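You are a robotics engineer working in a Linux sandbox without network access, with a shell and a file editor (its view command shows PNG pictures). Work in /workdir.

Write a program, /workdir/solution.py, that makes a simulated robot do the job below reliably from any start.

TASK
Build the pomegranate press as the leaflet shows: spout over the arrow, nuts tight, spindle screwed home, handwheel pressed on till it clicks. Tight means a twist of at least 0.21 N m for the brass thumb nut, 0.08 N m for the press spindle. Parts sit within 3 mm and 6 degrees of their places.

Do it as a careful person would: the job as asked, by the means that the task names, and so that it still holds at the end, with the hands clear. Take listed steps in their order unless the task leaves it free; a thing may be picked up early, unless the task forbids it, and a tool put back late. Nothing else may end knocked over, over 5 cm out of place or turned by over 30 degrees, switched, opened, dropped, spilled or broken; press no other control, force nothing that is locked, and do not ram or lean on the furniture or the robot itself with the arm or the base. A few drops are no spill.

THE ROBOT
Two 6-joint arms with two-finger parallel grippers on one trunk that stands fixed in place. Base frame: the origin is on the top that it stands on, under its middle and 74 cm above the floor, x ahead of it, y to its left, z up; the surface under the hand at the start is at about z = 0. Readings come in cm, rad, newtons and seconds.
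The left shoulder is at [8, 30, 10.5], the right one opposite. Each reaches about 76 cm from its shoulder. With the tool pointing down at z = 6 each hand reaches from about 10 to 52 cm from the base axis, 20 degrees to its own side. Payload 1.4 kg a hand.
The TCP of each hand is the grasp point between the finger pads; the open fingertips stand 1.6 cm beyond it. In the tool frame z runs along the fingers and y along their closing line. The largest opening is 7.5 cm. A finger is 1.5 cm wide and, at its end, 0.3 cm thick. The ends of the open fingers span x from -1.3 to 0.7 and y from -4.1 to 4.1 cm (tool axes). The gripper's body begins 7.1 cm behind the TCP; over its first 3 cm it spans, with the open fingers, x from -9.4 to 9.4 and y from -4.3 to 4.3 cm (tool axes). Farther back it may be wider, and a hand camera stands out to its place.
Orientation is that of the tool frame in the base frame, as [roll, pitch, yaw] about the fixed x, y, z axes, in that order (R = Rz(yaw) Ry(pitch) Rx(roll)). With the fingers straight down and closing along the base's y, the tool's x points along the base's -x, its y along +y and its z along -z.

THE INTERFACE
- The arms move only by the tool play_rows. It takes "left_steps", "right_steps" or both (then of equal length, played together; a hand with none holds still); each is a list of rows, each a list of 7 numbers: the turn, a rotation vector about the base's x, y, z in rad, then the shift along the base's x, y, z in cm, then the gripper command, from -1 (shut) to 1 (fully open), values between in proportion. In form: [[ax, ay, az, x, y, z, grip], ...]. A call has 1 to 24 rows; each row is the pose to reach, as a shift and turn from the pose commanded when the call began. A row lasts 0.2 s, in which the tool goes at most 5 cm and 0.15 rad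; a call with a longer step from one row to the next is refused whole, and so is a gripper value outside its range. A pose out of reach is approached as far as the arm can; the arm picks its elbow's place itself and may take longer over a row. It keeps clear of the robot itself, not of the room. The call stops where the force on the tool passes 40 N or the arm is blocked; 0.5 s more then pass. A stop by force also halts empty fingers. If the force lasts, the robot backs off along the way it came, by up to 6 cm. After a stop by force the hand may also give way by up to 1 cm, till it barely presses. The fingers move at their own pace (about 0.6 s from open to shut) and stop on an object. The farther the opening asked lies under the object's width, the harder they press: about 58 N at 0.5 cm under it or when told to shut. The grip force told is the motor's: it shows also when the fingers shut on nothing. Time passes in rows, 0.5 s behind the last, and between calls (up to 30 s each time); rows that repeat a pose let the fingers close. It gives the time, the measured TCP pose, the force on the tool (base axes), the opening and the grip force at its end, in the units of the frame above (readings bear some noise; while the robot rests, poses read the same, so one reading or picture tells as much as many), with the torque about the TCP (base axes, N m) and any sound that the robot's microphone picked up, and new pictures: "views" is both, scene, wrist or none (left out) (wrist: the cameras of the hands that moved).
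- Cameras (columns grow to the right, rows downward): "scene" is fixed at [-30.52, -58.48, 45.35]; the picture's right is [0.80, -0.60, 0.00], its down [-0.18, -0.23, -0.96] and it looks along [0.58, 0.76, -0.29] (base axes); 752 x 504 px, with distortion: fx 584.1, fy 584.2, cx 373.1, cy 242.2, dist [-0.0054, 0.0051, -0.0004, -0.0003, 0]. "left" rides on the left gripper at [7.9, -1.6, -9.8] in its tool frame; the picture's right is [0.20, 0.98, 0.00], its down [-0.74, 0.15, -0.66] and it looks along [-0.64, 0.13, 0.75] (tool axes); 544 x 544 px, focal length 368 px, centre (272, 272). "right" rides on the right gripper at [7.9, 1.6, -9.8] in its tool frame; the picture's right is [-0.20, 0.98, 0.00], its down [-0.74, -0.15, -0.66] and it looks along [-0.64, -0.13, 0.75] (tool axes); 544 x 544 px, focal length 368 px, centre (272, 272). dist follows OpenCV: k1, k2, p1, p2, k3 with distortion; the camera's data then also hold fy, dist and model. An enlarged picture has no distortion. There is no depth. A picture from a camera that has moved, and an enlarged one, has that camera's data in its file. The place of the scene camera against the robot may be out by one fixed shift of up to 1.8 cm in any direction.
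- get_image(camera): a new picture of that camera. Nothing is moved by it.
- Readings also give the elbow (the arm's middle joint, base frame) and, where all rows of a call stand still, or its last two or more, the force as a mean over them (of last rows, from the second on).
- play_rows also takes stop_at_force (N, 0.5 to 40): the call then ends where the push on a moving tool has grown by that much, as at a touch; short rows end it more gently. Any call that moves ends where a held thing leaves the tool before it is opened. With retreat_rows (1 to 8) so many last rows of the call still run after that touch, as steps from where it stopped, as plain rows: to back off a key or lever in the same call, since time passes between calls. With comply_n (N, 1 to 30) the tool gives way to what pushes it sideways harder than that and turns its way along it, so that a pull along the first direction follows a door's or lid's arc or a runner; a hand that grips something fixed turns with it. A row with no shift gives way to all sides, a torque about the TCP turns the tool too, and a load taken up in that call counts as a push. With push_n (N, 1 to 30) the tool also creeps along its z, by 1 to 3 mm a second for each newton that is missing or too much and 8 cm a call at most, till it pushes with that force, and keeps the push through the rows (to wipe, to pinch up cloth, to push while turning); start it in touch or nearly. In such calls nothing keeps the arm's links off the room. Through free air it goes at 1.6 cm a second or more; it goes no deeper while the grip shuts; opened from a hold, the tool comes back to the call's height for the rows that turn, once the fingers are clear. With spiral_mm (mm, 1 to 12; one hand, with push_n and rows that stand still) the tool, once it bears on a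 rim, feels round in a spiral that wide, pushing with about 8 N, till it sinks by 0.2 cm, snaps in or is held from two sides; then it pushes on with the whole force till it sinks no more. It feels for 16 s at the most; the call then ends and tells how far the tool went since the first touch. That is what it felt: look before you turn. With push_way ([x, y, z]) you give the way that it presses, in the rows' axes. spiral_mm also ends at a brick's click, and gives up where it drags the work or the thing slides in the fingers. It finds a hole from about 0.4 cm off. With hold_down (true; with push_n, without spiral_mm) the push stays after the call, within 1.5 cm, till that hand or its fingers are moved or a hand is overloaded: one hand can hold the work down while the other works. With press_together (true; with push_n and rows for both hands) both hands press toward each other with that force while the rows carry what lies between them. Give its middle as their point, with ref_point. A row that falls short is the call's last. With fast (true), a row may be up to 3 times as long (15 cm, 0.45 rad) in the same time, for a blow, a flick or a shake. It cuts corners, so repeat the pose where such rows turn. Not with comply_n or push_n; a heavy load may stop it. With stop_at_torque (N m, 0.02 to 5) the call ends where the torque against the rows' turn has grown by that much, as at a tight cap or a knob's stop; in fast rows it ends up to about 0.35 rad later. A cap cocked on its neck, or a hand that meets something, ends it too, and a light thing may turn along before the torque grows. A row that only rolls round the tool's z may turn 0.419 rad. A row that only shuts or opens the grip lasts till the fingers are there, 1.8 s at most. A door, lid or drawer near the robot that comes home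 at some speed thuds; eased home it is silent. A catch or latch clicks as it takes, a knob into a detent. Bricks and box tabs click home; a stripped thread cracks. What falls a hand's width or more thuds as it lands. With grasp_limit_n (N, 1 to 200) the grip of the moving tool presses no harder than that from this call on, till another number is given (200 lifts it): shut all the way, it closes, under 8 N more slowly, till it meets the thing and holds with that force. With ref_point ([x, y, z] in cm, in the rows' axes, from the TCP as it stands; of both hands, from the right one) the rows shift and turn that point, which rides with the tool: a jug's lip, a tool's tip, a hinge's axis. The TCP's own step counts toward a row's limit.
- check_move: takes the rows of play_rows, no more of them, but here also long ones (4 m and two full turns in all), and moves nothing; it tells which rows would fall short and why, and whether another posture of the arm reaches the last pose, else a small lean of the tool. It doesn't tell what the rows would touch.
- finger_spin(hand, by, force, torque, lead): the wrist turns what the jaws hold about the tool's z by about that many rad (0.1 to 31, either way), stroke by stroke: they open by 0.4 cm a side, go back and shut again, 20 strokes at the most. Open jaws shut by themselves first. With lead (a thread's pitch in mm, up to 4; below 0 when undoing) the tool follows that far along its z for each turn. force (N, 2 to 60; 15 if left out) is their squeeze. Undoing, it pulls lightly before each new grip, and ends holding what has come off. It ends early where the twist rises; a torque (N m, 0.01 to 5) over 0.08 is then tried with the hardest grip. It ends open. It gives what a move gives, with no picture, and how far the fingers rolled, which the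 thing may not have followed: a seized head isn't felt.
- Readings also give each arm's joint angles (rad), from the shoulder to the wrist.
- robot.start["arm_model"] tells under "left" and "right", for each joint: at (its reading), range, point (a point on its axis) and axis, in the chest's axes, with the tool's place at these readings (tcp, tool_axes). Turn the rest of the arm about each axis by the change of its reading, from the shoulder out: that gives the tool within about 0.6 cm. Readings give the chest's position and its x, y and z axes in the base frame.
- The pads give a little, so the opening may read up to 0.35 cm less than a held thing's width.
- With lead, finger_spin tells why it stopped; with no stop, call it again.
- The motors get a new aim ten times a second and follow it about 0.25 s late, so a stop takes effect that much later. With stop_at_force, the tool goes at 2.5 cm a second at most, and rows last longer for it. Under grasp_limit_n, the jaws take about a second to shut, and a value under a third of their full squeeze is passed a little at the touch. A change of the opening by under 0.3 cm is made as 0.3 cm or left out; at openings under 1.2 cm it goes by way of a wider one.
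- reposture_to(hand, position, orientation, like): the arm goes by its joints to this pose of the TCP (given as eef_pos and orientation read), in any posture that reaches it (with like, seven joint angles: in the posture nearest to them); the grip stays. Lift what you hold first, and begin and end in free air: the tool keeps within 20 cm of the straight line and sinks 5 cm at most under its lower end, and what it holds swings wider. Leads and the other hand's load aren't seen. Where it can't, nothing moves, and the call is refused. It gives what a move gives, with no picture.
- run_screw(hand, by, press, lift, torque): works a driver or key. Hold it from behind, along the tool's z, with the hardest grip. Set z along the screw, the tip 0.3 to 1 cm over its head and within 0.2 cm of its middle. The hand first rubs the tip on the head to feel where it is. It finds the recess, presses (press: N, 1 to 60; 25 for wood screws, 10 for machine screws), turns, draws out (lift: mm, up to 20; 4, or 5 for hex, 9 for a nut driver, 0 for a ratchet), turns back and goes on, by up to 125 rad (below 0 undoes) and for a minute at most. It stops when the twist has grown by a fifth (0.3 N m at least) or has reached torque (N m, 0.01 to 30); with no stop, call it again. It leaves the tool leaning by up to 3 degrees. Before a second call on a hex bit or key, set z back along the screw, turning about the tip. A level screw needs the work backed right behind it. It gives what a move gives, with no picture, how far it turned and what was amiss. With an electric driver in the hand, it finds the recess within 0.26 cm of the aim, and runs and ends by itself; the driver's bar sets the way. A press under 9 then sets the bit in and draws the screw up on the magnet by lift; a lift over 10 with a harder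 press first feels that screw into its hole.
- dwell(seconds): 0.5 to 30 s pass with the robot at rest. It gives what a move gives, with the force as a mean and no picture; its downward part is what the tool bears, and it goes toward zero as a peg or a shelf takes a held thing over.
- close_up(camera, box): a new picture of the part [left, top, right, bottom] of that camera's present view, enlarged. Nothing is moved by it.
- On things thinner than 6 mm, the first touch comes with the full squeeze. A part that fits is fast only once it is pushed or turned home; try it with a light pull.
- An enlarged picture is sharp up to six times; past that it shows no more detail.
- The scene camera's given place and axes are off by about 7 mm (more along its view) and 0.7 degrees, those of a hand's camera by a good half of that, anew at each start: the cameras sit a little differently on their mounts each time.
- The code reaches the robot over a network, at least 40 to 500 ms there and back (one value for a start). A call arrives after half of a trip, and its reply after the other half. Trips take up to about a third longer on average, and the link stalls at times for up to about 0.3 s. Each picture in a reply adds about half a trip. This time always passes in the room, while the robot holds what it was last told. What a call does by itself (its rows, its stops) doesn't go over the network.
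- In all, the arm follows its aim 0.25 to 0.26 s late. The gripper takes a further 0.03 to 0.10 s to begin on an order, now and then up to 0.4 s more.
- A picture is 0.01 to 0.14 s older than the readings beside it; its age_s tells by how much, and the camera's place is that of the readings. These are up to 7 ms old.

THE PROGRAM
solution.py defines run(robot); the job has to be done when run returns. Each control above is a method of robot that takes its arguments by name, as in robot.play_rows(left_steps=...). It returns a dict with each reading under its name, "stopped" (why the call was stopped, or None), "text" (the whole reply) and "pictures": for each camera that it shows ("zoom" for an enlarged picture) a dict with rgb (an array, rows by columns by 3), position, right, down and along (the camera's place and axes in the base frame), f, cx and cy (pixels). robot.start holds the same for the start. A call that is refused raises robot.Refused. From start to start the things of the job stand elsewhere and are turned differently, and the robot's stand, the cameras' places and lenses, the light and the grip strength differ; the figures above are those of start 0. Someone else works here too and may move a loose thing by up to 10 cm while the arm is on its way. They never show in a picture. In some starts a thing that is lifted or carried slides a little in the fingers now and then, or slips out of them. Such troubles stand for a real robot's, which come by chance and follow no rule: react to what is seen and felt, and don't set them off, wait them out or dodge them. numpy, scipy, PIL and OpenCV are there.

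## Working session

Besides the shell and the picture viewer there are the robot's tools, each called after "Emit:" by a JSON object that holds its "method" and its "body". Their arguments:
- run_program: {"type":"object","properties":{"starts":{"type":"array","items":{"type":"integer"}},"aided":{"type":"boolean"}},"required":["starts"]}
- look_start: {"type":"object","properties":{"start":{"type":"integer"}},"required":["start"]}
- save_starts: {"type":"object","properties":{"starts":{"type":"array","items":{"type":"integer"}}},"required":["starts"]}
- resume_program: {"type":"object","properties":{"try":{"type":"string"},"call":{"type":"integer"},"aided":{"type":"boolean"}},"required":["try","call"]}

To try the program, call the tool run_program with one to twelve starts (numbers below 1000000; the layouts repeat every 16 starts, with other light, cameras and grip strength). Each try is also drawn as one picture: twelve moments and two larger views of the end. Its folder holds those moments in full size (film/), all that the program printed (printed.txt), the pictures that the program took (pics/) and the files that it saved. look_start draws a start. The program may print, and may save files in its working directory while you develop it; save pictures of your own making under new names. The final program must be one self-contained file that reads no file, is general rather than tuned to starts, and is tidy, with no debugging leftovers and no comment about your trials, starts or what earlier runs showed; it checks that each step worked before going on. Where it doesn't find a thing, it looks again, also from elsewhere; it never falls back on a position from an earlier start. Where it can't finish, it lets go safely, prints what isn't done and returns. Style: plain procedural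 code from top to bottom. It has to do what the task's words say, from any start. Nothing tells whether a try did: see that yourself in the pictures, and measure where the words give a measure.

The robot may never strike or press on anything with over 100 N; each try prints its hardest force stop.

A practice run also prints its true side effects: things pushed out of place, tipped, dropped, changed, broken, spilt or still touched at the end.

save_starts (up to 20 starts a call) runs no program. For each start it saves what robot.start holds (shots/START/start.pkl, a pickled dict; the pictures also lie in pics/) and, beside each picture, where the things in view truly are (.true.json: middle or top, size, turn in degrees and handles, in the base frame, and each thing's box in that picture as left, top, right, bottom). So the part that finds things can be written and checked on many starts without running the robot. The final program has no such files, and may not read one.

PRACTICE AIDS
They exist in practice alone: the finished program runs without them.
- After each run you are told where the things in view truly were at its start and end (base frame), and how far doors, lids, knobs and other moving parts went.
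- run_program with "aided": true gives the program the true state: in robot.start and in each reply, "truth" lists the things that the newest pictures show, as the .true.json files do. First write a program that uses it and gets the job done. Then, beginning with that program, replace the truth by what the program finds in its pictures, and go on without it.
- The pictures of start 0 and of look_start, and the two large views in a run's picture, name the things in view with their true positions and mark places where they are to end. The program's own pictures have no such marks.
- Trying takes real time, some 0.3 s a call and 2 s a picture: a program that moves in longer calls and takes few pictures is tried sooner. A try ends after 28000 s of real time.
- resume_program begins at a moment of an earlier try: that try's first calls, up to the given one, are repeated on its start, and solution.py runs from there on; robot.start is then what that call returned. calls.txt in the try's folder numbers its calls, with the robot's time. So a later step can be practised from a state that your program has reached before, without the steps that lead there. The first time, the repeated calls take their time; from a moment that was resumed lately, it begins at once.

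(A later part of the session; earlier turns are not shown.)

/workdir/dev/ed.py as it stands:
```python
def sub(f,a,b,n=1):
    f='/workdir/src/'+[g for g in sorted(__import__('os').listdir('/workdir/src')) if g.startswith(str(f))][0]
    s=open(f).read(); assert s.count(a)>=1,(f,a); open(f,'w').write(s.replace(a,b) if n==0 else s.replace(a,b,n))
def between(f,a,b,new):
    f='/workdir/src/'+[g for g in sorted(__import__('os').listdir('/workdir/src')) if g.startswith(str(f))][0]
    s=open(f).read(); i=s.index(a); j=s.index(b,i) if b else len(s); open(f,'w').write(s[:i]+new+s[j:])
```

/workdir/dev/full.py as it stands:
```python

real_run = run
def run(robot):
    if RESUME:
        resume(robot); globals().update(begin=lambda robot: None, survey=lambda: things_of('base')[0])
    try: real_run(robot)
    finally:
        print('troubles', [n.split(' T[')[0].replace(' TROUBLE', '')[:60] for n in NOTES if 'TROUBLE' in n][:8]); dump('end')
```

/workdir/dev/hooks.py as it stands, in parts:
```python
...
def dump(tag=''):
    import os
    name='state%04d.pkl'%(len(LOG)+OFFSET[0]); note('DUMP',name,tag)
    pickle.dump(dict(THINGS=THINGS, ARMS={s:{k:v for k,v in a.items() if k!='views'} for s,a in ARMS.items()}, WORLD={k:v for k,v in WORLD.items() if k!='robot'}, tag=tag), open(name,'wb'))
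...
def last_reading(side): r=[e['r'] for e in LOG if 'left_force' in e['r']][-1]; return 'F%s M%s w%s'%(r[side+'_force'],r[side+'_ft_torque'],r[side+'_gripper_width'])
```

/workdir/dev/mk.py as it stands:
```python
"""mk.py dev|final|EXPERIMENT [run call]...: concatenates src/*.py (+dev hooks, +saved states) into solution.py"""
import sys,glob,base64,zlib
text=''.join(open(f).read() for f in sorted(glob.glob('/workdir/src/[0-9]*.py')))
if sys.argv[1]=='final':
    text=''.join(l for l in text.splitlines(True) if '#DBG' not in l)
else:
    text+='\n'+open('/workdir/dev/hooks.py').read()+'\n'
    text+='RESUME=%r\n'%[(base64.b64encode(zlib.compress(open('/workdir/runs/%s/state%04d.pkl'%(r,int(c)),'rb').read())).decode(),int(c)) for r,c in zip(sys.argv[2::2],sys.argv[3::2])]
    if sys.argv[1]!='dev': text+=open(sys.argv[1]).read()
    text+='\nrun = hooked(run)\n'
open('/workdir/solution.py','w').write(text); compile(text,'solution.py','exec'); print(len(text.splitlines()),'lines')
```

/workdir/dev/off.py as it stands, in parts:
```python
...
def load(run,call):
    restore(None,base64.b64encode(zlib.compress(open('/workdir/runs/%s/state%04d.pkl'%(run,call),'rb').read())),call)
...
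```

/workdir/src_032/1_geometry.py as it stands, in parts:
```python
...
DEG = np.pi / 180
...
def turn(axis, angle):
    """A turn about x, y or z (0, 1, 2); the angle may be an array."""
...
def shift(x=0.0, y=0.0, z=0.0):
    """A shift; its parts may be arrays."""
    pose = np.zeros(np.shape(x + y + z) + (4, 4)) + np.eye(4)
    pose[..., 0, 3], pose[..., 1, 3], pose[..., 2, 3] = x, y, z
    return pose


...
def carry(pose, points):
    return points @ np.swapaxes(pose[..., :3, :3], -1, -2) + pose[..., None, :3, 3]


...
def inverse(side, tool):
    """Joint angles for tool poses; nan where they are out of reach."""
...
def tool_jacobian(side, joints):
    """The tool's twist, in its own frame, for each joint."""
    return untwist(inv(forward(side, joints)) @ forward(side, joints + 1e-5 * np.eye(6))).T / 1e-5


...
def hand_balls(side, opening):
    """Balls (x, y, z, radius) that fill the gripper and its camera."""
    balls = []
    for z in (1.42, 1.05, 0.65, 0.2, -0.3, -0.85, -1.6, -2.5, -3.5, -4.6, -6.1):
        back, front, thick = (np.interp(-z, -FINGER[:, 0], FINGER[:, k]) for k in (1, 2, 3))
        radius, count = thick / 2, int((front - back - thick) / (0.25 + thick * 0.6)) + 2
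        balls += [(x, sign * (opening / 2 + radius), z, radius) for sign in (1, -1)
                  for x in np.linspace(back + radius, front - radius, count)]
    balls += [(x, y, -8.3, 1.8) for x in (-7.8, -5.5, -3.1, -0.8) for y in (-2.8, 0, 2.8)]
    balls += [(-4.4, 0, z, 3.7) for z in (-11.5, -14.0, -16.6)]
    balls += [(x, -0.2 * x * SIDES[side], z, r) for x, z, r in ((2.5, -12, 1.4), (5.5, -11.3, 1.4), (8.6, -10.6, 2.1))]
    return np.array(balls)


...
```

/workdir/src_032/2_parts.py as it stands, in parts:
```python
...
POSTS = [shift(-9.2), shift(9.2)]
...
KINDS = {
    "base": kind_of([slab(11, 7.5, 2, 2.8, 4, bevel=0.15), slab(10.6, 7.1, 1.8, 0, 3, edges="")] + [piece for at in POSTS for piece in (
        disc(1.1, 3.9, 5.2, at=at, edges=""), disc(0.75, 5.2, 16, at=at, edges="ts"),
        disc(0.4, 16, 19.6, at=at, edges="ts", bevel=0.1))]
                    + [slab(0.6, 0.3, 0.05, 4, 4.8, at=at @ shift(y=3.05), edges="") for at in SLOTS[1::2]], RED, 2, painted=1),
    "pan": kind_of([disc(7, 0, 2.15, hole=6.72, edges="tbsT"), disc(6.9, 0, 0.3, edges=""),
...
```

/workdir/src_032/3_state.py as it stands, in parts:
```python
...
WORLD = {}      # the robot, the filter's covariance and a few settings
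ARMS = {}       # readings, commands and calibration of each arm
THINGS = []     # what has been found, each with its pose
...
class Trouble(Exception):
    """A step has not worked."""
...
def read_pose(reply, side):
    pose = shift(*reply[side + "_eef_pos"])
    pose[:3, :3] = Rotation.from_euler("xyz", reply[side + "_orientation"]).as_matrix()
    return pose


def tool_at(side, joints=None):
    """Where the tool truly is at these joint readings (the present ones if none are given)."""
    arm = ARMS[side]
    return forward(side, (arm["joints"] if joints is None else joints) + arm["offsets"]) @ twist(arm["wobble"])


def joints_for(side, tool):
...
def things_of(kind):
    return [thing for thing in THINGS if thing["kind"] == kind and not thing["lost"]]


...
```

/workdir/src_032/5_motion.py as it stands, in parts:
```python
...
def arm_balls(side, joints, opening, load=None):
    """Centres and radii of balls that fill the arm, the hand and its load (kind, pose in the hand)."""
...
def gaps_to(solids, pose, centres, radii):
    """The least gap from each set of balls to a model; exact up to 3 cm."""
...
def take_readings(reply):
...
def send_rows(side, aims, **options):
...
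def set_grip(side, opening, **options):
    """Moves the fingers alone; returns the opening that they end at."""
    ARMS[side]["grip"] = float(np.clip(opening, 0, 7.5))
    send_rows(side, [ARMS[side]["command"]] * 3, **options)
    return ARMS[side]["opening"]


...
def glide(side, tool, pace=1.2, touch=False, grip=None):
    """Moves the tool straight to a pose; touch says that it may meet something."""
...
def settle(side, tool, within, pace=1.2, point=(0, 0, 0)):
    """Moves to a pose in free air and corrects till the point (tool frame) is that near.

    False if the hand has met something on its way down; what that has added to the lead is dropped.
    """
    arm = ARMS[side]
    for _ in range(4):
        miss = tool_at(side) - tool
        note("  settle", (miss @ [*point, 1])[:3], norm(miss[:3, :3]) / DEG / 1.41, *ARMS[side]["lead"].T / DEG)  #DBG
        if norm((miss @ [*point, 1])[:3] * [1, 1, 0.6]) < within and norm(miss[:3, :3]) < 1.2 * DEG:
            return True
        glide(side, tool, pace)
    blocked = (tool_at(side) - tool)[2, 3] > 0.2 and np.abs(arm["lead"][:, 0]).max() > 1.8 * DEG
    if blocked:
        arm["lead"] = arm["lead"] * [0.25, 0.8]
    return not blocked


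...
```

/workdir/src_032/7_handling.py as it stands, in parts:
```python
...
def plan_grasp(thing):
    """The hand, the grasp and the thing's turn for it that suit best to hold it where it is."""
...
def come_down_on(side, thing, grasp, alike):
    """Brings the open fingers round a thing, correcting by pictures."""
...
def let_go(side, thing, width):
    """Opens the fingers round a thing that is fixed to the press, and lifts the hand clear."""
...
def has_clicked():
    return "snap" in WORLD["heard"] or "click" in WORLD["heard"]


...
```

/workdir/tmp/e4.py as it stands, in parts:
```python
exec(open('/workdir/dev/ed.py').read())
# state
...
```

```bash
cd /workdir; tmp/N 032_start155 140 290 170 | grep -v "detect\|line up" | head -50; echo; tmp/N 032_start151 545 590 170 | head; echo;  tmp/N 032_start148 700 770 170 | head -20
```

```text
140: sink 0.30 [-2.54  1.51 -0.13] [-0.38 -0.73  1.15] T[30.8, 27.5, 6.5] y-135.0 t3 F[-1.8, 1.9, 11.4] M[-1.16, -0.48, -0.09] w2.38
142: feel 0.25 [-1.51  0.79  0.34] [-0.22 -0.49  1.31] T[30.5, 27.6, 6.6] y-135.0 t2
143: sink 0.50 [-2.95  1.34  0.17] [-0.35 -0.8   1.17] T[30.8, 27.5, 6.5] y-135.0 t4 F[-3.7, 5.0, 12.3] M[-1.4, -0.6, -0.1] w2.38
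160: sink 0.10 [-0.74 -0.43  0.3 ] [ 0.17 -0.19  0.37] T[30.2, 27.9, 6.7] y-135.0 t1 F[-0.2, 2.9, 6.6] M[-0.81, -0.23, 0.14] w2.38
162: feel 0.38 [-1.27 -0.11  0.15] [ 0.08 -0.4   1.47] T[30.5, 27.8, 6.7] y-135.0 t2
163: sink 0.30 [-2.4   0.76  0.38] [-0.12 -0.59  1.27] T[30.6, 27.6, 6.6] y-135.0 t3 F[-2.9, 6.5, 12.9] M[-1.51, -0.51, 0.04] w2.38
165: feel 0.38 [-1.46  0.1   0.4 ] [-0.01 -0.43  1.46] T[30.5, 27.7, 6.7] y-135.0 t2
166: sink 0.50 [-3.06  1.3   0.09] [-0.25 -0.82  1.21] T[30.8, 27.5, 6.5] y-135.0 t4 F[-1.7, 7.0, 13.6] M[-1.49, -0.52, 0.07] w2.38
183: sink 0.10 [-0.51 -0.2   0.37] [ 0.18 -0.03  0.32] T[30.2, 27.9, 6.6] y-135.0 t1 F[2.3, 7.9, 6.6] M[-1.14, -0.1, 0.26] w2.38
185: feel 0.50 [-1.43  0.75  0.39] [-0.21 -0.44  1.34] T[30.6, 27.6, 6.6] y-135.0 t2
186: sink 0.30 [-2.61  1.09  0.31] [-0.25 -0.69  1.22] T[30.8, 27.5, 6.6] y-134.0 t3 F[-2.9, 10.1, 13.2] M[-1.94, -0.6, 0.2] w2.38
188: feel 0.50 [-1.76  0.5   0.45] [-0.17 -0.45  1.36] T[30.6, 27.6, 6.6] y-134.0 t2
189: sink 0.50 [-2.9   1.59  0.36] [-0.39 -0.73  1.06] T[30.9, 27.4, 6.5] y-134.0 t4 F[-3.6, 10.3, 13.4] M[-1.92, -0.71, 0.15] w2.38
206: sink 0.10 [-1.66  0.29  0.46] [ 0.   -0.56  0.69] T[30.7, 27.6, 7.0] y-135.0 t2 F[3.9, 5.9, 4.3] M[-0.81, 0.08, 0.48] w2.38
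208: feel 0.50 [-0.76 -0.77  0.72] [ 0.35 -0.08  1.72] T[30.3, 27.9, 6.9] y-134.0 t2
208: TROUBLE the floor does not go into its place T[30.3, 27.9, 6.9] y-134.0 t2 
226: sink 0.20 [-0.18  0.05  0.14] [-0.02 -0.01  0.15] T[18.1, 50.0, 0.9] y0.0 t0 F[1.7, 0.5, 3.1] M[-0.13, 0.23, -0.01] w2.38
233: press 1 [29.26 27.88 -0.04] -89.55
236: press 2 [29.25 27.9  -0.04] -89.51
238: plan floor 0 1.25 0.44 grasp [ 0.   -0.    0.39 -2.05  4.02  2.25] False
243: TROUBLE the floor is not where it was T[18.0, 56.2, 0.9] y3.0 t0 
246: fingers right 0.99 0.67
246: press 1 [29.2  27.92 -0.04] -89.61
248: fingers right 0.98 0.30
248: press 2 [29.2  27.93 -0.04] -89.42
252: plan floor 0 1.35 0.54 grasp [ 0.   -0.    0.39 -2.05  4.02  2.25] False
254: SAYS left hand would fall short row 13 (row 13: joint 6 at its end (1 is at the shoulder); short by 1.5 cm and 3.683 rad; another posture of the arm reaches the last
254: guard left hand would fall short: row 13 (row 13: joint 6 at its end (1 is at the shoulder); short by 1.5 cm and 3.683 rad; another posture of the arm reach
263: before grip [ 0.    0.    0.   -0.    0.02 -0.16]
266: in hand [ 0.01 -0.   -0.04  0.03  0.04 -0.21] 2.45
277: sink 0.10 [ 0.4  -0.36  0.01] [ 0.04  0.07 -0.01] T[30.0, 28.0, 6.4] y180.0 t0 F[0.1, 0.0, -0.2] M[0.07, 0.02, -0.03] w2.45
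278: sink 0.30 [ 0.44 -0.46  0.01] [0.15 0.11 0.02] T[30.1, 28.0, 5.3] y180.0 t0 F[0.6, -0.4, 3.1] M[-0.09, 0.26, -0.01] w2.45
279: sink 0 [-0.03  0.04  0.01] [-0.1  -0.05  0.04] T[29.9, 28.0, 5.3] y180.0 t0 F[-1.7, -1.2, -2.0] M[0.04, -0.07, 0.02] w2.45
282: RESULT floor [ 0.33 -0.11  0.1 ] [-0.06  0.01  0.04] T[30.0, 28.0, 5.3] y-180.0 t0 
282: order [1.05 0.99 1.15 5.14 0.95 1.02 1.29 5.03]
282: order [1.05 0.99 1.15 4.92 0.86 1.29 5.03]
282: order [1.05 0.99 1.15 4.92 1.29 5.03]
282: order [1.05 1.15 4.92 1.29 5.03]
282: order [1.15 4.92 1.29 4.86]
282: order [1.97 1.29 4.86]
282: order [1.97 1.97]
282: order [1.97]
282: plan stave 0 4.10 0.63 grasp [ 0.41 -0.41  1.53 -0.   -0.5   7.14] False

547: line up [ 0.43 -0.37 -0.25] [ 0.    0.05 -0.13] T[29.8, 28.1, 21.3] y90.0 t11
551: line up [ 0.12 -0.08  0.06] [ 0.04 -0.03 -0.08] T[30.0, 28.1, 20.6] y90.0 t9
552: sink 0.10 [-6.03  0.29 -0.04] [-0.03  0.02 -0.13] T[30.0, 28.1, 19.4] y90.0 t6 F[0.4, 1.6, -2.2] M[-0.02, -0.01, -0.02] w3.38
553: sink 0.30 [-0.98  0.34 -0.15] [-0.03  0.03  0.3 ] T[30.1, 28.1, 17.0] y90.0 t2 F[-0.3, 1.0, 2.7] M[0.26, 0.08, -0.09] w3.38
554: both posts True [-1.34  0.58 -0.13] [-0.04 -0.06  0.31]
555: sink 0 [-0.1   0.37 -0.11] [-0.02 -0.    0.12] T[30.1, 28.1, 17.0] y90.0 t1 F[-5.6, 1.9, -8.0] M[-0.06, -0.09, -0.12] w3.38
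558: RESULT bar [ 0.01 -0.27  0.05] [ 0.04 -0.04  0.1 ] T[30.1, 28.1, 16.8] y90.0 t0 
558: plan washer 0 3.54 1.16 grasp [0.   0.52 0.   0.61 0.   1.16] False
559: SAYS left hand would fall short row 14, 15, 16, 17 (row 14: joint 4 at its end (1 is at the shoulder); short by 1.0 cm and 4.922 rad; another posture of the arm reac
559: guard left hand would fall short: row 14, 15, 16, 17 (row 14: joint 4 at its end (1 is at the shoulder); short by 1.0 cm and 4.922 rad; another posture of t

703: stroke 1345.00 18.11 room 60.00 -60.00 turned 119.80 False T[59.1, 1.3, 1.0] y-140.0 t0 F[-3.6, -3.3, 0.0] M[0.13, -0.05, 0.12] w2.57
708: STOP play_rows stopped in row 6 (left hand): the torque grew by the amount asked; the commanded pose is now the measured one
708: stroke 1357.80 18.12 room 60.00 -60.00 turned 32.56 stopped in row 6 (left hand): the torque grew by the amount asked; the commanded pose is now the measured one T[5
714: STOP play_rows stopped in row 8 (left hand): the torque grew by the amount asked; the commanded pose is now the measured one
714: stroke 1368.20 18.08 room 60.00 -60.00 turned 14.73 stopped in row 8 (left hand): the torque grew by the amount asked; the commanded pose is now the measured one T[5
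720: STOP play_rows stopped in row 3 (left hand): the torque grew by the amount asked; the commanded pose is now the measured one
720: stroke 1375.90 18.08 room 60.00 -60.00 turned 2.96 stopped in row 3 (left hand): the torque grew by the amount asked; the commanded pose is now the measured one T[59
725: RESULT nut [-0.04 -0.77 -0.  ] [ 0.03 -0.06  0.01] T[59.1, 1.3, 1.0] y-140.0 t0 
725: TROUBLE the hand cannot get at the nut T[59.1, 1.3, 1.0] y-140.0 t0 
728: press 1 [31.02 27.19  0.05] -91.36
730: press 2 [30.9  27.1   0.05] -91.39
732: TROUBLE the hand cannot get at the nut T[59.1, 1.3, 1.0] y-140.0 t0 
735: fingers right 0.98 0.40
735: press 1 [30.92 27.3   0.05] -91.46
737: press 2 [30.92 27.28  0.05] -91.53
739: detect nut 0.87 True [59.5  -0.42 -0.62]
741: plan nut 1 9.23 5.91 grasp [ 0.   -0.7   0.   -0.64  0.    1.99] [40.26  4.95  0.  ]
758: before grip [-0.   -0.   -0.   -0.19 -0.09 -0.16]
761: in hand [-0.   -0.    0.   -0.32 -0.02 -0.2 ] 2.67
768: line up [ 0.35  0.07 -0.  ] [-0.09  0.03  0.06] T[39.9, 6.0, 2.7] y-140.0 t1
```

```bash
cd /workdir; cat dev/off.py | cut -c1-200 | head -50; tmp/N 032_start155 100 141 170 | grep -v detect | head -20; ls runs/032_start155/state* | head -5; tmp/N 031_start115 0 3000 170 | grep -B8 "passed its limit" | head -30
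```

```text
"""offline: load the source, hooks and a saved state"""
import pickle,glob,sys,os,time,numpy as np,base64,zlib
exec(compile(''.join(open(f).read() for f in sorted(glob.glob('/workdir/src/[0-9]*.py')))+open('/workdir/dev/hooks.py').read(),'all','exec'))
np.set_printoptions(precision=2,suppress=True,linewidth=200)
def load(run,call):
    restore(None,base64.b64encode(zlib.compress(open('/workdir/runs/%s/state%04d.pkl'%(run,call),'rb').read())),call)
class Fake:
    """kinematic stand-in: the arm goes where it is told, pictures confirm everything"""
    Refused=RuntimeError
    def __init__(s): s.T={k:ARMS[k]['command'].copy() for k in SIDES}; s.w={k:ARMS[k]['opening'] for k in SIDES}; s.n=0; s.stop=0
    def reply(s):
        r=dict(stopped=None,text=''); LOG.append(dict(name='play',r={}))
        for k,T in s.T.items():
            r[k+'_eef_pos']=T[:3,3].copy(); r[k+'_orientation']=Rotation.from_matrix(T[:3,:3]).as_euler('xyz'); r[k+'_gripper_width']=s.w[k]; r[k+'_joint angles']=np.zeros(7)
            r[k+'_force']=r[k+'_ft_torque']=np.zeros(3)
        return r
    def play_rows(s,**kw):
        for k in SIDES:
            if k+'_steps' in kw:
                a=kw[k+'_steps'][-1]; s.n+=len(kw[k+'_steps']); T=s.T[k].copy(); T[:3,:3]=Rotation.from_rotvec(a[:3]).as_matrix()@T[:3,:3]; T[:3,3]+=a[3:6]; s.T[k]=T; s.w[k]=max((a[6]+1)*3.75,s.stop)
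        return s.reply()
    def reposture_to(s,**kw): return s.reply()
    def check_move(s,**kw): return dict(text='')
def fake():
    global observe,grip,learn_lead,fit_thing
    F=WORLD['robot']=Fake(); observe=lambda *a,**k: dict(there=True); learn_lead=lambda *a: None; fit_thing=lambda *a: True
    for a in ARMS.values(): a['lead']=np.zeros((6,2))
    real=grip
    def grip(side,thing,grasp): F.stop=grasp[1]; real(side,thing,grasp)
    real_release=release
    def rel(*a): F.stop=0; real_release(*a)
    globals()['release']=rel
    return F
def shot_at(run,call):
    """lets the next get_image return the picture of that call of a run; gives its camera"""
    from PIL import Image
    d=pickle.load(open(f'/workdir/runs/{run}/log.pkl','rb')); log=d['log']; off=d.get('offset',0)
    files=[f for f in sorted(glob.glob(f'/workdir/runs/{run}/pics/*.png'),key=lambda f:int(os.path.basename(f).split('_')[0])) if not os.path.basename(f).startswith('000_')]
    shots=[i for i,e in enumerate(log) if e['r'].get('pictures')]; files=dict(zip(shots[::-1],files[::-1]))
    i=call-1-off; r=log[i]['r']; k=list(r['pictures'])[0]
    for e in log[:i][::-1]:
        if 'left_eef_pos' in e['r']: take_readings(e['r']); break
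    class R:
        def get_image(s,camera): return dict(pictures={camera:dict(r['pictures'][k],rgb=np.array(Image.open(files[i]).convert('RGB')))})
    WORLD['robot']=R(); OFFSET[0]=call; LOG[:]=[]; SHOW['dir']='/workdir/tmp'
    return k
104: RESULT pan [ 0.08 -0.29 -1.13] [-0.02 -0.13  0.21] T[28.7, 28.1, 5.1] y-91.0 t0 
104: plan floor 0 1.65 0.69 grasp [-0.24 -0.05 -2.74 -1.24  4.36  2.23] False
117: before grip [ 0.    0.    0.   -0.    0.07  0.04]
120: in hand [-0.    0.   -0.02  0.05 -0.01  0.01] 2.38
126: line up [-0.61  0.2  -0.47] [-0.05  0.1   0.1 ] T[29.9, 27.9, 11.8] y-135.0 t1
131: line up [-0.37  0.2   0.  ] [0.12 0.15 0.14] T[30.0, 27.9, 7.5] y-135.0 t1
136: line up [-0.08 -0.45  0.08] [ 0.01 -0.05 -0.06] T[30.1, 27.9, 7.3] y-135.0 t0
137: sink 0.10 [-0.6  -0.11  0.32] [ 0.06 -0.17  0.32] T[30.2, 27.9, 6.7] y-135.0 t1 F[0.4, 0.6, 4.1] M[-0.48, -0.1, 0.06] w2.38
139: feel 0.25 [-0.95  0.37  0.25] [-0.17 -0.4   1.41] T[30.4, 27.7, 6.7] y-135.0 t1
140: sink 0.30 [-2.54  1.51 -0.13] [-0.38 -0.73  1.15] T[30.8, 27.5, 6.5] y-135.0 t3 F[-1.8, 1.9, 11.4] M[-1.16, -0.48, -0.09] w2.38
runs/032_start155/state0059.pkl
runs/032_start155/state0104.pkl
runs/032_start155/state0208.pkl
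runs/032_start155/state0243.pkl
runs/032_start155/state0282.pkl
112: plan floor 0 1.61 0.68 grasp [-0.24 -0.05 -2.74 -1.24  4.36  2.23] False
123: before grip [-0.   -0.   -0.   -0.03 -0.03  0.04]
126: in hand [-0.01  0.   -0.04  0.03 -0.02  0.01] 2.37
131: line up [ 0.23 -0.09 -0.13] [-0.12  0.13  0.09] T[29.9, 27.8, 12.4] y-135.0 t0
136: line up [-0.29  0.73 -0.27] [-0.14  0.1   0.37] T[30.0, 27.7, 7.8] y-135.0 t1
141: line up [-0.34  0.53 -0.26] [-0.11  0.09  0.39] T[30.0, 27.7, 7.8] y-135.0 t0
146: line up [ 0.08  0.29 -0.12] [-0.14  0.11  0.18] T[30.0, 27.7, 7.8] y-135.0 t0
147: sink 0.10 [-1.32  0.99 -0.09] [-0.22 -0.18  1.11] T[30.2, 27.6, 7.8] y-135.0 t2 F[-9.1, 5.0, 23.3] M[-2.03, -1.5, -0.38] w2.37
148: STOP play_rows stopped in row 19 (left hand): the force on the tool passed its limit at 44 N (the readings are from after the stop); the commanded pose is now the me
```

```bash
cd /workdir; cat > tmp/d1.py <<'E'
exec(open('/workdir/dev/off.py').read())
for run,state,calls in (('032_start155',208,(136,137,140,160,163,186,206)),('031_start115',None,(136,141,146,147))):
    if state is None: state=int(sorted(glob.glob(f'/workdir/runs/{run}/state*.pkl'))[2][-8:-4])
    load(run,state); log=pickle.load(open(f'/workdir/runs/{run}/log.pkl','rb'))['log']; base=things_of('base')[0]
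    print(run,state,base['pose'][:3,3])
    for c in calls:
        for e in log[:c][::-1]:
            if 'left_eef_pos' in e['r']: take_readings(e['r']); r=e['r']; break
        T=tool_at('left'); tops=[(inv(T)@base['pose']@p@[0,0,19.6,1])[:3] for p in POSTS]
        cen,rad=arm_balls('left',ARMS['left']['joints'][None],2.4)
        g=[gaps_to(KINDS['base']['solids'],base['pose'],cen[:,k:k+1],rad[k:k+1])[0] for k in range(len(rad))]; k=np.argmin(g)
        print(c,T[:3,3],min(tops,key=lambda p:abs(p[0]+4)+abs(p[1])),'gap %.2f'%g[k],k,carry(inv(T),cen[0,k:k+1])[0],rad[k],'F',T[:3,:3].T@r['left_force'],'M',T[:3,:3].T@r['left_ft_torque'], ARMS['left']['joints'])
E
python tmp/d1.py; ls runs/032_start155/film | head -20
```

```text
032_start155 208 [29.37 27.67 -0.05]
136 [25.13 26.79  8.84] [-11.08   0.89  -8.92] gap 1.04 124 [-7.8  0.  -8.3] 1.8 F [2.48 1.36 3.74] M [ 0.05 -0.15 -0.04] [ 0.27 -0.29  2.2   1.1   1.48 -0.96]
137 [25.22 26.74  8.12] [-11.2    0.89  -9.54] gap 1.04 124 [-7.8  0.  -8.3] 1.8 F [-0.34  0.67 -4.09] M [ 0.08 -0.48 -0.08] [ 0.27 -0.3   2.23  1.06  1.48 -0.96]
140 [25.71 26.41  7.73] [-11.16   0.89  -9.57] gap 0.91 124 [-7.8  0.  -8.3] 1.8 F [ -0.1   -0.5  -11.69] M [ 0.01 -1.26  0.04] [ 0.27 -0.31  2.26  1.01  1.46 -0.97]
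160 [25.23 26.64  8.1 ] [-11.1    1.    -9.57] gap 0.97 124 [-7.8  0.  -8.3] 1.8 F [ 1.53  1.05 -6.97] M [ 0.07 -0.83 -0.17] [ 0.28 -0.3   2.23  1.06  1.48 -0.96]
163 [25.57 26.39  7.8 ] [-11.1    0.99  -9.58] gap 0.89 124 [-7.8  0.  -8.3] 1.8 F [  4.27   0.32 -14.1 ] M [ 0.08 -1.59 -0.12] [ 0.28 -0.31  2.25  1.02  1.47 -0.96]
186 [25.77 26.22  7.74] [-11.     0.95  -9.57] gap 0.77 124 [-7.8  0.  -8.3] 1.8 F [  7.29   1.74 -15.12] M [ 0.12 -2.01 -0.32] [ 0.28 -0.31  2.26  1.    1.46 -0.96]
206 [25.56 26.3   8.32] [-10.87   0.97  -9.16] gap 0.77 124 [-7.8  0.  -8.3] 1.8 F [ 3.07  5.97 -4.85] M [ 0.27 -0.7  -0.57] [ 0.28 -0.31  2.23  1.04  1.47 -0.96]
031_start115 173 [29.09 27.86  0.01]
136 [24.79 26.54  9.21] [-10.7    1.42  -8.57] gap 0.92 125 [-7.8  2.8 -8.3] 1.8 F [ 0.32 -1.18 -8.19] M [-0.11 -0.89  0.19] [ 0.24 -0.3   2.18  1.13  1.43 -0.97]
141 [24.78 26.51  9.17] [-10.66   1.47  -8.65] gap 0.85 125 [-7.8  2.8 -8.3] 1.8 F [  1.64  -3.01 -13.71] M [-0.32 -1.41  0.31] [ 0.25 -0.3   2.19  1.13  1.43 -0.97]
146 [24.78 26.53  8.97] [-10.65   1.39  -8.92] gap 0.84 124 [-7.8  0.  -8.3] 1.8 F [  5.53  -4.94 -15.64] M [-0.46 -1.82  0.42] [ 0.25 -0.29  2.19  1.12  1.44 -0.97]
147 [24.98 26.51  8.76] [-10.75   1.42  -8.94] gap 0.91 125 [-7.8  2.8 -8.3] 1.8 F [  3.25  -6.61 -24.42] M [-0.64 -2.42  0.48] [ 0.24 -0.31  2.21  1.1   1.43 -0.98]
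00_0s.png
01_77s.png
02_164s.png
03_260s.png
04_410s.png
05_631s.png
06_957s.png
07_1184s.png
08_1456s.png
09_1797s.png
10_2337s.png
11_2782s.png
```

```bash
cd /workdir; sed -n '137p;186p;206p' runs/032_start155/calls.txt; sed -n '136p;148p' runs/031_start115/calls.txt; ls runs/031_start115/film; python -c "
from PIL import Image
a=Image.open('runs/032_start155/film/03_260s.png'); print(a.size)"
```

```text
137 291.3 s play_rows
186 396.8 s play_rows
206 429.5 s play_rows
136 319.6 s get_image
148 335.0 s play_rows
00_0s.png
01_78s.png
02_136s.png
03_258s.png
04_360s.png
05_559s.png
06_768s.png
07_1119s.png
08_1311s.png
09_1617s.png
10_1890s.png
11_2316s.png
(640, 400)
```

View /workdir/runs/032_start155/film/03_260s.png

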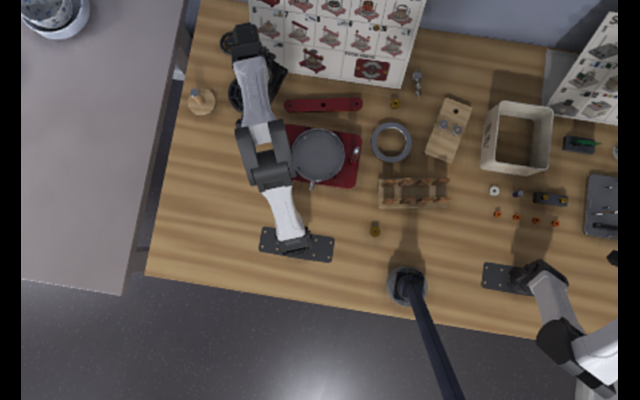

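```bash
cd /workdir; cat > tmp/d2.py <<'E'
exec(open('/workdir/dev/off.py').read())
P=[]
for d in sorted(glob.glob('/workdir/runs/03[012]_*')):
    run=os.path.basename(d)
    if not os.path.exists(d+'/log.pkl'): continue
    L=pickle.load(open(d+'/log.pkl','rb')); log=L['log']
    if L.get('offset'): continue
    prev=0
    for s in sorted(glob.glob(d+'/state*.pkl')):
        c=int(s[-8:-4]); load(run,c); base=things_of('base')[0]
        if any(t['kind']=='bar' and t['placed'] for t in THINGS): break
        for i in range(max(prev,50),c):
            e=log[i]; r=e['r']
            if e['name']!='play_rows': continue
            side='left' if 'left_steps' in e['kw'] else 'right'
            take_readings(r); T=tool_at(side)
            for p in POSTS:
                a=(inv(T)@base['pose']@p@[0,0,19.6,1])[:3]; b=(inv(T)@base['pose']@p@[0,0,16,1])[:3]
                if -12.6<a[0]<-5 and abs(a[1])<6.5 and -16<a[2]<-6: P.append((run,i+1,side,a,b,T[:3,:3].T@r[side+'_force'],T[:3,:3].T@r[side+'_ft_torque'],ARMS[side]['opening']))
        prev=c
pickle.dump(P,open('/workdir/tmp/d2.pkl','wb'))
seen={}
for p in P:
    k=(p[0],p[1]//25)
    if k not in seen or p[3][2]<seen[k][3][2]: seen[k]=p
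for p in sorted(seen.values(),key=lambda p:abs(p[3][1]))[:60]: print(p[0],p[1],p[2][0],p[3].round(1),p[4].round(1),p[5].round(0),p[6].round(1),p[7])
print(len(seen))
E
OMP_NUM_THREADS=1 python tmp/d2.py
```

```text
031_start115 149 l [-10.6   0.7  -9.8] [-10.1   0.6  -6.2] [ 4. -5. -3.] [-0.1 -0.6  0.1] 2.37
030_start108 143 l [-11.1  -0.8 -11.1] [-10.5  -0.9  -7.6] [-2. -1. -5.] [-0.1  0.   0. ] 2.39
032_start155 143 l [-11.1   0.9  -9.6] [-10.4   0.7  -6.1] [  3.  -1. -13.] [-0.  -1.5  0. ] 2.38
032_start155 189 l [-11.    1.   -9.6] [-10.2   0.8  -6.2] [  8.   1. -16.] [ 0.  -2.  -0.3] 2.38
032_start155 163 l [-11.1   1.   -9.6] [-10.3   0.9  -6.1] [  4.   0. -14.] [ 0.1 -1.6 -0.1] 2.38
031_start112 122 l [-10.9   1.1  -9.3] [-10.2   1.2  -5.7] [-1.  2. -0.] [0.1 0.1 0.1] 2.4
032_start155 209 l [-10.4   1.3  -9.5] [-9.8  1.2 -5.9] [ 0.  9. -2.] [ 0.4 -0.3 -0.7] 2.38
031_start127 140 l [-11.1   1.3 -11.2] [-10.4   1.3  -7.6] [-0. -1. -5.] [ 0.2  0.  -0.1] 2.4
030_start101 172 l [-11.1   1.4 -10.9] [-10.5   1.4  -7.3] [ 2.  2. -8.] [-0.3 -1.   0.1] 2.35
031_start115 171 l [-11.1   1.4 -11.2] [-10.5   1.4  -7.7] [ 3. -1. -4.] [ 0.1 -0.4  0. ] 2.97
031_start123 353 l [-12.3   1.4 -11.5] [-13.7   3.1  -8.6] [ 0. -2. -2.] [-0.1  0.  -0.1] 7.5
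031_start112 128 l [-11.2   1.4 -11.3] [-10.6   1.4  -7.7] [-1.  0. -5.] [-0.  -0.3 -0. ] 2.4
030_start101 140 l [-10.7   1.6  -8.5] [-10.    1.5  -5. ] [ 2. -3. -4.] [-0.2 -0.6  0.2] 2.37
030_start72 817 l [ -8.2  -2.3 -15.7] [ -9.5  -2.3 -12.3] [-3.  3.  1.] [ 0. -0.  0.] 0.7
032_start152 87 l [-12.6   2.5  -6.3] [-13.8   2.8  -2.9] [ 0. -1. -2.] [-0.1 -0.1 -0.1] 7.5
030_start72 524 l [-11.6   4.1  -6.7] [-12.1   3.1  -3.3] [-1.  0. -2.] [ 0.1 -0.  -0.1] 0.7
032_start151 484 l [-9.8  4.3 -6.3] [-9.8  4.3 -2.7] [-0. -3. -1.] [ 0.  -0.1 -0. ] 2.95
032_start154 115 l [-11.8   4.4 -11. ] [-11.2   4.4  -7.4] [-2.  1. -3.] [-0.2  0.1  0. ] 2.27
032_start155 584 l [-9.8  4.4 -6.7] [-9.8  4.4 -3.1] [-0. -4. -4.] [-0.3 -0.1  0. ] 1.51
031_start114 125 l [-11.3   4.4  -7.7] [-10.6   4.4  -4.2] [-1.  1.  2.] [-0.  -0.1  0. ] 3.27
031_start122 141 l [-11.9   4.4 -11.1] [-11.3   4.4  -7.5] [-2.  1. -3.] [-0.   0.1 -0.1] 2.27
032_start147 442 l [-9.6  4.5 -6.9] [-9.6  4.5 -3.3] [-0. -2. -3.] [-0.1 -0.1 -0. ] 1.52
030_start110 520 l [-9.6  4.5 -6.8] [-9.5  4.5 -3.2] [ 0. -4. -2.] [-0.1 -0.1  0. ] 1.56
031_start114 123 l [-12.    4.5 -11.1] [-11.3   4.5  -7.6] [ 3. -4.  2.] [ 0. -0. -0.] 2.28
031_start138 119 l [-11.8   4.6 -11.1] [-11.2   4.6  -7.6] [ 4. -3.  2.] [ 0.   0.  -0.1] 2.27
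031_start115 468 l [-9.7  4.6 -6.8] [-9.7  4.6 -3.2] [-1. -4. -2.] [-0.1 -0.   0. ] 1.53
030_start72 115 l [-12.6   4.6  -6.5] [-11.4   4.6  -3.1] [-4. -5.  1.] [-0.   0.1  0. ] 2.28
030_start98 141 l [-11.8   4.6 -11. ] [-11.2   4.6  -7.4] [-1. -1. -0.] [-0.  0.  0.] 3.08
031_start119 457 l [-9.7  4.7 -7.1] [-9.7  4.7 -3.5] [-1.  7.  5.] [ 0.1 -0.1 -0. ] 1.57
032_start145 445 l [-9.5  4.7 -6.8] [-9.5  4.8 -3.2] [0. 1. 1.] [ 0. -0.  0.] 3.04
031_start113 487 l [-9.7  4.7 -7.1] [-9.8  4.8 -3.5] [-1. -1. -4.] [-0.1 -0.1  0. ] 1.57
032_start144 480 l [-9.5  4.8 -7.1] [-9.5  4.8 -3.5] [-1. -5. -4.] [-0.  -0.1 -0.1] 1.56
030_start99 463 l [-10.    4.8  -7.1] [-10.    4.8  -3.5] [-2. -0. -2.] [-0.1 -0.1  0. ] 1.56
031_start123 478 l [-9.9  4.8 -6.9] [-9.9  4.8 -3.3] [ 0. -3. -5.] [-0.1 -0.2 -0. ] 1.51
030_start103 411 l [-9.5  4.9 -6.8] [-9.5  4.9 -3.2] [-2. -4. -4.] [-0.2 -0.1  0. ] 1.54
030_start109 480 l [ -8.3  -5.6 -14.2] [ -8.9  -5.6 -10.7] [ 0.  2. -1.] [0. 0. 0.] 2.2
030_start109 473 l [-10.   -5.6  -6.9] [-10.6  -5.6  -3.3] [ 3.  6. -3.] [ 0.  -0.1 -0. ] 0.7
030_start72 527 l [-10.2   5.8 -15.5] [-12.    5.8 -12.4] [-1. -4.  4.] [ 0.  -0.1  0. ] 0.7
030_start110 137 l [-10.   -5.9 -13.3] [-9.9 -5.9 -9.7] [ 0. -0. -1.] [ 0.  -0.1  0. ] 2.33
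030_start72 704 l [-12.    6.2 -15.9] [-13.2   6.2 -12.5] [-1. -4.  3.] [ 0.  -0.1  0. ] 0.7
032_start145 116 l [ -9.6  -6.3 -13.5] [-9.6 -6.4 -9.9] [-0.  1. -2.] [ 0.2 -0.2 -0.1] 0.35
030_start101 106 l [-9.7  6.3 -9.6] [-9.8  6.3 -6. ] [0. 0. 2.] [ 0. -0.  0.] 1.74
032_start147 95 l [-9.9  6.4 -9.5] [-9.9  6.3 -5.9] [0. 0. 2.] [0. 0. 0.] 1.74
032_start144 121 l [-9.8 -6.4 -9.6] [-9.9 -6.3 -6. ] [-0. -0.  2.] [-0.  -0.1  0.1] 1.73
031_start119 112 l [ -9.5  -6.4 -13.6] [ -9.5  -6.5 -10. ] [ 2.  3. -3.] [ 0.1 -0.4  0.1] 0.35
032_start149 134 l [-10.1   6.4  -8.9] [-9.9  6.4 -5.3] [ 0. -1.  2.] [ 0.  -0.1 -0. ] 1.76
032_start149 120 l [ -9.7   6.4 -11. ] [-9.7  6.4 -7.4] [ 0. -1.  1.] [ 0.1  0.  -0. ] 0.27
031_start123 87 l [ -9.8   6.5 -13.4] [-9.9  6.5 -9.8] [1. 0. 0.] [-0.  -0.1  0. ] 0.34
030_start103 97 l [ -9.7  -6.5 -12.5] [-9.8 -6.5 -8.9] [ 0. -1.  2.] [-0.2  0.   0. ] 0.34
031_start113 142 l [ -9.7  -6.5 -13. ] [-9.7 -6.5 -9.4] [-0. -1.  1.] [-0.  -0.1 -0.1] 1.7
031_start119 96 l [ -9.5  -6.5 -11.2] [-9.6 -6.5 -7.6] [1. 1. 2.] [-0.2  0.  -0.1] 0.35
030_start103 108 l [ -9.6  -6.5 -13.5] [-9.7 -6.5 -9.9] [ 1. -2.  1.] [-0.  -0.1 -0. ] 1.74
032_start151 112 l [ -9.4  -6.5 -11.2] [-9.4 -6.5 -7.6] [0. 7. 1.] [-0.2  0.1 -0. ] 0.29
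031_start116 117 l [-9.6  6.5 -9.7] [-9.7  6.5 -6.1] [1. 4. 3.] [ 0. -0. -0.] 1.75
030_start110 110 l [-10.1   6.5 -12.2] [-10.1   6.5  -8.6] [2. 5. 4.] [ 0.2  0.  -0. ] 0.29
55
```

```bash
cd /workdir; for d in runs/029_* runs/030_* runs/031_* runs/032_*; do [ -f $d/notes.txt ] && echo -n "$(basename $d | cut -c2-3,10-): $(grep -E "^[0-9]+: push" $d/notes.txt | awk '{printf "%s ", $3}' | sed 's/10 16 21 26 30 30 /X /g; s/10 16 21 26 //; s/10 16 21 /21 /; s/10 16 /16 /') | "; done; echo
cat > tmp/d3.py <<'E'
exec(open('/workdir/dev/off.py').read())
# joint stiffness from contact moves: torque (J^T F) against aim - reading
X=[[] for _ in range(6)]
for d in sorted(glob.glob('/workdir/runs/03[12]_*')):
    L=pickle.load(open(d+'/log.pkl','rb')); log=L['log']
    cmd={}
    prev=None
    for e in log:
        r=e['r']
        if e['name']=='reposture_to':
            T=shift(*e['kw']['position']); T[:3,:3]=Rotation.from_euler('xyz',e['kw']['orientation']).as_matrix(); cmd[e['kw']['hand']]=T; prev=None
        if e['name']!='play_rows': continue
        side='left' if 'left_steps' in e['kw'] else 'right'
        if r['stopped'] or 'push_n' in e['kw'] or 'text' in r: cmd.pop(side,None); prev=None; continue
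        if side not in cmd: continue
        a=np.array(e['kw'][side+'_steps'][-1]); T=cmd[side].copy(); T[:3,:3]=Rotation.from_rotvec(a[:3]).as_matrix()@T[:3,:3]; T[:3,3]+=a[3:6]; cmd[side]=T
        M=read_pose(r,side); q=inverse(side,M); qa=inverse(side,T)
        if not np.isfinite(q+qa).all(): prev=None; continue
        J=tool_jacobian(side,q); w=np.r_[M[:3,:3].T@r[side+'_ft_torque'],M[:3,:3].T@r[side+'_force']/100]
        tau=J.T@w; now=(side,q,qa-q,tau)
        if prev and prev[0]==side and norm(prev[1]-q)<0.15:
            for j in range(6): X[j].append(((qa-q)[j]-prev[2][j],tau[j]-prev[3][j]))
        prev=now
for j in range(6):
    x=np.array(X[j]); k=-(x[:,0]@x[:,1])/(x[:,0]@x[:,0]); print(j,len(x),'k %.1f'%k,'res %.2f'%np.std(x[:,1]+k*x[:,0]),'sd %.2f'%np.std(x[:,1]))
E
OMP_NUM_THREADS=1 python tmp/d3.py; ls runs/032_start146/state* | tail -7
```

```text
2967:  | 2969:  | 2972:  | 2979: 21  | 2980: 16  | 2981: X  | 2984: 21  | 2986:  | 2988:  | 2991: X  | 30101: X  | 30103:  | 30104: X 21  | 30105: 21  | 30106:  | 30108: 21  | 30109: X 21  | 30110: 30  | 3069: X 21  | 3072: 21  | 3098:  | 3099: 21  | 31112: 16  | 31113: X  | 31114:  | 31115: 16  | 31116: 16  | 31118: X  | 31119: 16  | 31121: 21  | 31122: X 21  | 31123: 21  | 31127: 16  | 31138:  | 32144: 21  | 32145: X 16  | 32146: X X X  | 32147: 21  | 32148: 21  | 32149:  | 32150: X 16  | 32151: 21  | 32152: X 30  | 32153: 21  | 32154: 21  | 32155: 16  | 
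0 14346 k 21.0 res 0.49 sd 0.49
1 14346 k 11.6 res 0.85 sd 0.86
2 14346 k 90.6 res 1.18 sd 1.51
3 14346 k -25.1 res 0.96 sd 0.98
4 14346 k 1.3 res 0.20 sd 0.20
5 14346 k 7.2 res 0.14 sd 0.14
runs/032_start146/state1200.pkl
runs/032_start146/state1238.pkl
runs/032_start146/state1260.pkl
runs/032_start146/state1288.pkl
runs/032_start146/state1317.pkl
runs/032_start146/state1344.pkl
runs/032_start146/state1345.pkl
```

```bash
cd /workdir; cat > tmp/e5.py <<'E'
exec(open('/workdir/dev/ed.py').read())
sub(1,'''    balls += [(-4.4, 0, z, 3.7)''','''    balls += [(-8.6, y, -6.4, 0.95) for y in (-1.6, 0, 1.6)]
    balls += [(-4.4, 0, z, 3.7)''')
sub(5,'''    arm = ARMS[side]
    for _ in range(4):
        miss = tool_at(side) - tool
''','''    arm, lowest = ARMS[side], np.inf
    for _ in range(4):
        miss = tool_at(side) - tool
''')
sub(5,'''        glide(side, tool, pace)
    blocked = (tool_at(side) - tool)[2, 3] > 0.2 and''','''        glide(side, tool, pace)
        lowest = min(lowest, (tool_at(side) - tool)[2, 3])
    blocked = lowest > 0.15 and''')
E
python tmp/e5.py; awk -F: '$1>=560 && $1<=600' runs/031_start114/notes.txt | grep "settle\|TROUBLE\|STOP" | cut -c1-130 | tail -n 22
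cat > dev/x_press.py <<'E'
exec(open('/workdir/dev/full.py').read()) if False else None
def press_down(thing):
    side, grasp, alike = plan_grasp(thing)
    come_down_on(side, thing, grasp, alike)
    parts, aside = np.linspace(0, 1, 17)[1:], np.zeros(3)
    try:
        if abs(set_grip(side, 0) - grasp[1]) > 0.5:
            raise Trouble("the fingers have not got the " + thing["kind"])
        for force in (10, 16, 21, 26, 30, 30):
            if not has_clicked():
                rock = ROCK * DEG * np.sin(np.pi * parts)
                aims = (shift(*np.outer(aside, (4 * parts).clip(max=1))) @ ARMS[side]["command"]
                        @ turn(0, rock * np.cos(4 * np.pi * parts)) @ turn(1, rock * np.sin(4 * np.pi * parts)))
                aside = GAIN * np.array(send_rows(side, aims, push_n=force, push_way=[0, 0, -1])[side + "_force"]) * [1, 1, 0]
                print("push", force, last_reading(side), tool_at(side)[:3, 3].round(2), WORLD["heard"])
    finally:
        let_go(side, thing, grasp[1])
    return side
ROCK, GAIN, TRIES = 2.5, 0.05, 2
E
sed -i 1d dev/x_press.py; cat dev/full.py >> dev/x_press.py; python dev/mk.py dev/x_press.py 032_start146 1238
```

```text
568:   settle [-0.    0.    0.11] 0.20 [ 0.12  0.29 -0.46 -0.08  0.34 -0.01] [0.25 0.63 0.72 0.45 0.29 0.31]
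569:   settle [0.01 0.03 0.42] 0.38 [ 0.12  0.29 -0.46 -0.08  0.34 -0.01] [0.25 0.63 0.72 0.45 0.29 0.31]
570:   settle [ 0.03  0.09 -0.11] 0.13 [ 0.04  0.18 -0.44 -0.03  0.28 -0.05] [0.24 0.62 0.72 0.44 0.29 0.33]
571:   settle [-0.09 -0.06 -0.15] 0.28 [ 0.05  0.14 -0.52  0.02  0.24 -0.01] [0.24 0.64 0.72 0.47 0.31 0.3 ]
572:   settle [0.05 0.03 0.11] 0.16 [ 0.03  0.15 -0.43 -0.04  0.2  -0.05] [0.25 0.64 0.65 0.43 0.34 0.28]
572:   settle [0.05 0.03 1.81] 0.16 [ 0.03  0.15 -0.43 -0.04  0.2  -0.05] [0.25 0.64 0.65 0.43 0.34 0.28]
573:   settle [ 0.19 -0.02  0.05] 0.28 [ 0.11  0.06 -0.31  0.04  0.26 -0.06] [0.22 0.61 0.67 0.41 0.32 0.29]
574:   settle [0.01 0.03 0.02] 0.30 [ 0.09  0.03 -0.24 -0.06  0.29  0.01] [0.22 0.63 0.68 0.37 0.33 0.27]
575:   settle [-0.01  0.08 -0.03] 0.32 [ 0.09  0.03 -0.24 -0.06  0.29  0.01] [0.22 0.63 0.68 0.37 0.33 0.27]
581:   settle [-0.04 -0.14  0.11] 0.62 [-0.06 -0.07  0.37 -0.41  0.07 -0.19] [0.21 0.63 0.64 0.35 0.35 0.28]
582:   settle [ 0.14 -0.04  0.07] 0.36 [-0.03 -0.12  0.54 -0.5  -0.04 -0.06] [0.2  0.63 0.63 0.38 0.36 0.27]
583:   settle [-0.06  0.05 -0.  ] 0.14 [-0.09 -0.07  0.43 -0.42 -0.1  -0.05] [0.2  0.6  0.56 0.32 0.37 0.27]
584:   settle [-0.12  0.1   1.26] 0.19 [-0.09 -0.07  0.43 -0.42 -0.1  -0.05] [0.2  0.6  0.56 0.32 0.37 0.27]
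585:   settle [ 0.1   0.11 -0.  ] 0.38 [-0.04 -0.01  0.23 -0.07  0.   -0.1 ] [0.19 0.58 0.51 0.26 0.38 0.27]
586:   settle [ 0.09  0.1  -0.03] 0.28 [-0.03  0.02  0.09  0.17 -0.   -0.09] [0.19 0.59 0.58 0.37 0.38 0.27]
587:   settle [-0.07 -0.03  0.1 ] 0.10 [-0.05 -0.01  0.22  0.04  0.   -0.08] [0.18 0.58 0.53 0.33 0.38 0.27]
589:   settle [-0.17 -0.02 -0.07] 0.48 [-0.05  0.02  0.16  0.02 -0.02 -0.07] [0.18 0.57 0.51 0.33 0.37 0.27]
590:   settle [-0.1  -0.07 -0.08] 0.27 [-0.08  0.05  0.07 -0.   -0.07 -0.05] [0.2  0.55 0.48 0.34 0.37 0.27]
591:   settle [0.01 0.03 0.27] 0.20 [-0.08 -0.02  0.37 -0.16 -0.07 -0.07] [0.2  0.53 0.37 0.38 0.37 0.26]
592:   settle [ 0.06  0.07 -0.01] 0.24 [-0.05 -0.02  0.32 -0.05 -0.   -0.07] [0.2  0.53 0.35 0.36 0.35 0.26]
596: STOP play_rows stopped in row 2 (right hand): it sank and bears again, or is held from two sides; the commanded pose is now t
597: TROUBLE the washer does not go into its place T[30.8, 18.8, 18.5] y-10.0 t5 
2388 lines
```

Emit:
{"method": "resume_program", "body": {"try": "032_start146", "call": 1238}}

```text
start 146: the program ran to its end; ended at 2513 s after 18 calls; force stops 0; side effects: none; picture: runs/033_start146/film.png
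truly, at the start (base frame, cm): juice pan middle [26.1, 33.3, 1.1], turned -59.0 degrees; basket floor middle [44.3, 29.0, 0.9], turned -93.0 degrees; oak stave middle [16.1, -12.5, 4.3], turned -86.0 degrees; oak stave middle [16.5, -17.0, 4.3], turned -86.0 degrees; oak stave middle [16.8, -21.5, 4.3], turned -86.0 degrees; oak stave middle [17.2, -26.0, 4.3], turned -86.0 degrees; oak stave middle [20.9, -12.2, 4.3], turned -86.0 degrees; oak stave middle [21.3, -16.6, 4.3], turned -86.0 degrees; oak stave middle [21.6, -21.1, 4.3], turned -86.0 degrees; oak stave middle [22.0, -25.6, 4.3], turned -86.0 degrees; basket hoop middle [38.3, -12.9, 0.9], turned -93.0 degrees; pressing plunger middle [43.8, 42.3, 4.2], turned -161.0 degrees; crossbar middle [46.6, 10.3, 0.8], turned 93.0 degrees; washer middle [44.0, -24.1, 2.7], turned -83.0 degrees; washer middle [44.5, -28.1, 2.7], turned -83.0 degrees; brass thumb nut middle [47.7, -17.4, 1.0], turned -179.0 degrees
truly, at the end (base frame, cm): juice pan middle [28.8, 8.1, 5.1], turned -90.0 degrees; basket floor middle [30.0, 8.2, 5.3], turned -180.0 degrees; oak stave middle [26.9, 11.3, 8.5], turned -135.0 degrees; oak stave middle [30.0, 3.8, 8.6], turned 0.0 degrees; oak stave middle [30.0, 12.6, 8.5], turned -1.0 degrees; oak stave middle [25.6, 8.2, 8.5], turned -90.0 degrees; basket hoop middle [29.9, 8.1, 11.8], turned -62.0 degrees; pressing plunger middle [30.0, 8.3, 10.4], turned 123.0 degrees; crossbar middle [30.0, 8.1, 16.8], turned 90.0 degrees; washer middle [30.0, -1.2, 17.7], turned -29.0 degrees; brass thumb nut middle [30.0, -1.2, 18.9], turned -22.0 degrees; brass thumb nut middle [30.0, 17.2, 18.9], turned 86.0 degrees; press spindle middle [30.0, 8.1, 18.2], turned -131.0 degrees; handwheel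 middle [30.0, 8.1, 22.0], turned 112.0 degrees; capacitor middle [28.7, -46.5, 1.6], turned -90.0 degrees; rubber mount middle [22.5, -42.0, 0.7], turned -90.0 degrees
push 10 F[-6.3, 4.1, 10.0] M[-0.02, 0.09, 0.06] w2.3 [30.07  8.01 23.33] 
push 16 F[-8.3, 5.5, 14.9] M[-0.32, -0.33, 0.13] w2.3 [30.23  7.84 22.85] snap
The press is built.
troubles []
calls 18 cpu 3
```

```bash
cd /workdir; python dev/mk.py dev/x_press.py 032_start152 1559 032_start145 1070 032_start150 1176; grep -n "push\|put on wheel" runs/031_start113/notes.txt runs/031_start118/notes.txt runs/030_start110/notes.txt | grep "put on" 
```

```text
2388 lines
runs/031_start113/notes.txt:1136:1118: DUMP state1118.pkl put on wheel
runs/031_start118/notes.txt:1151:1139: DUMP state1139.pkl put on wheel
runs/030_start110/notes.txt:1265:1224: DUMP state1224.pkl put on wheel
```

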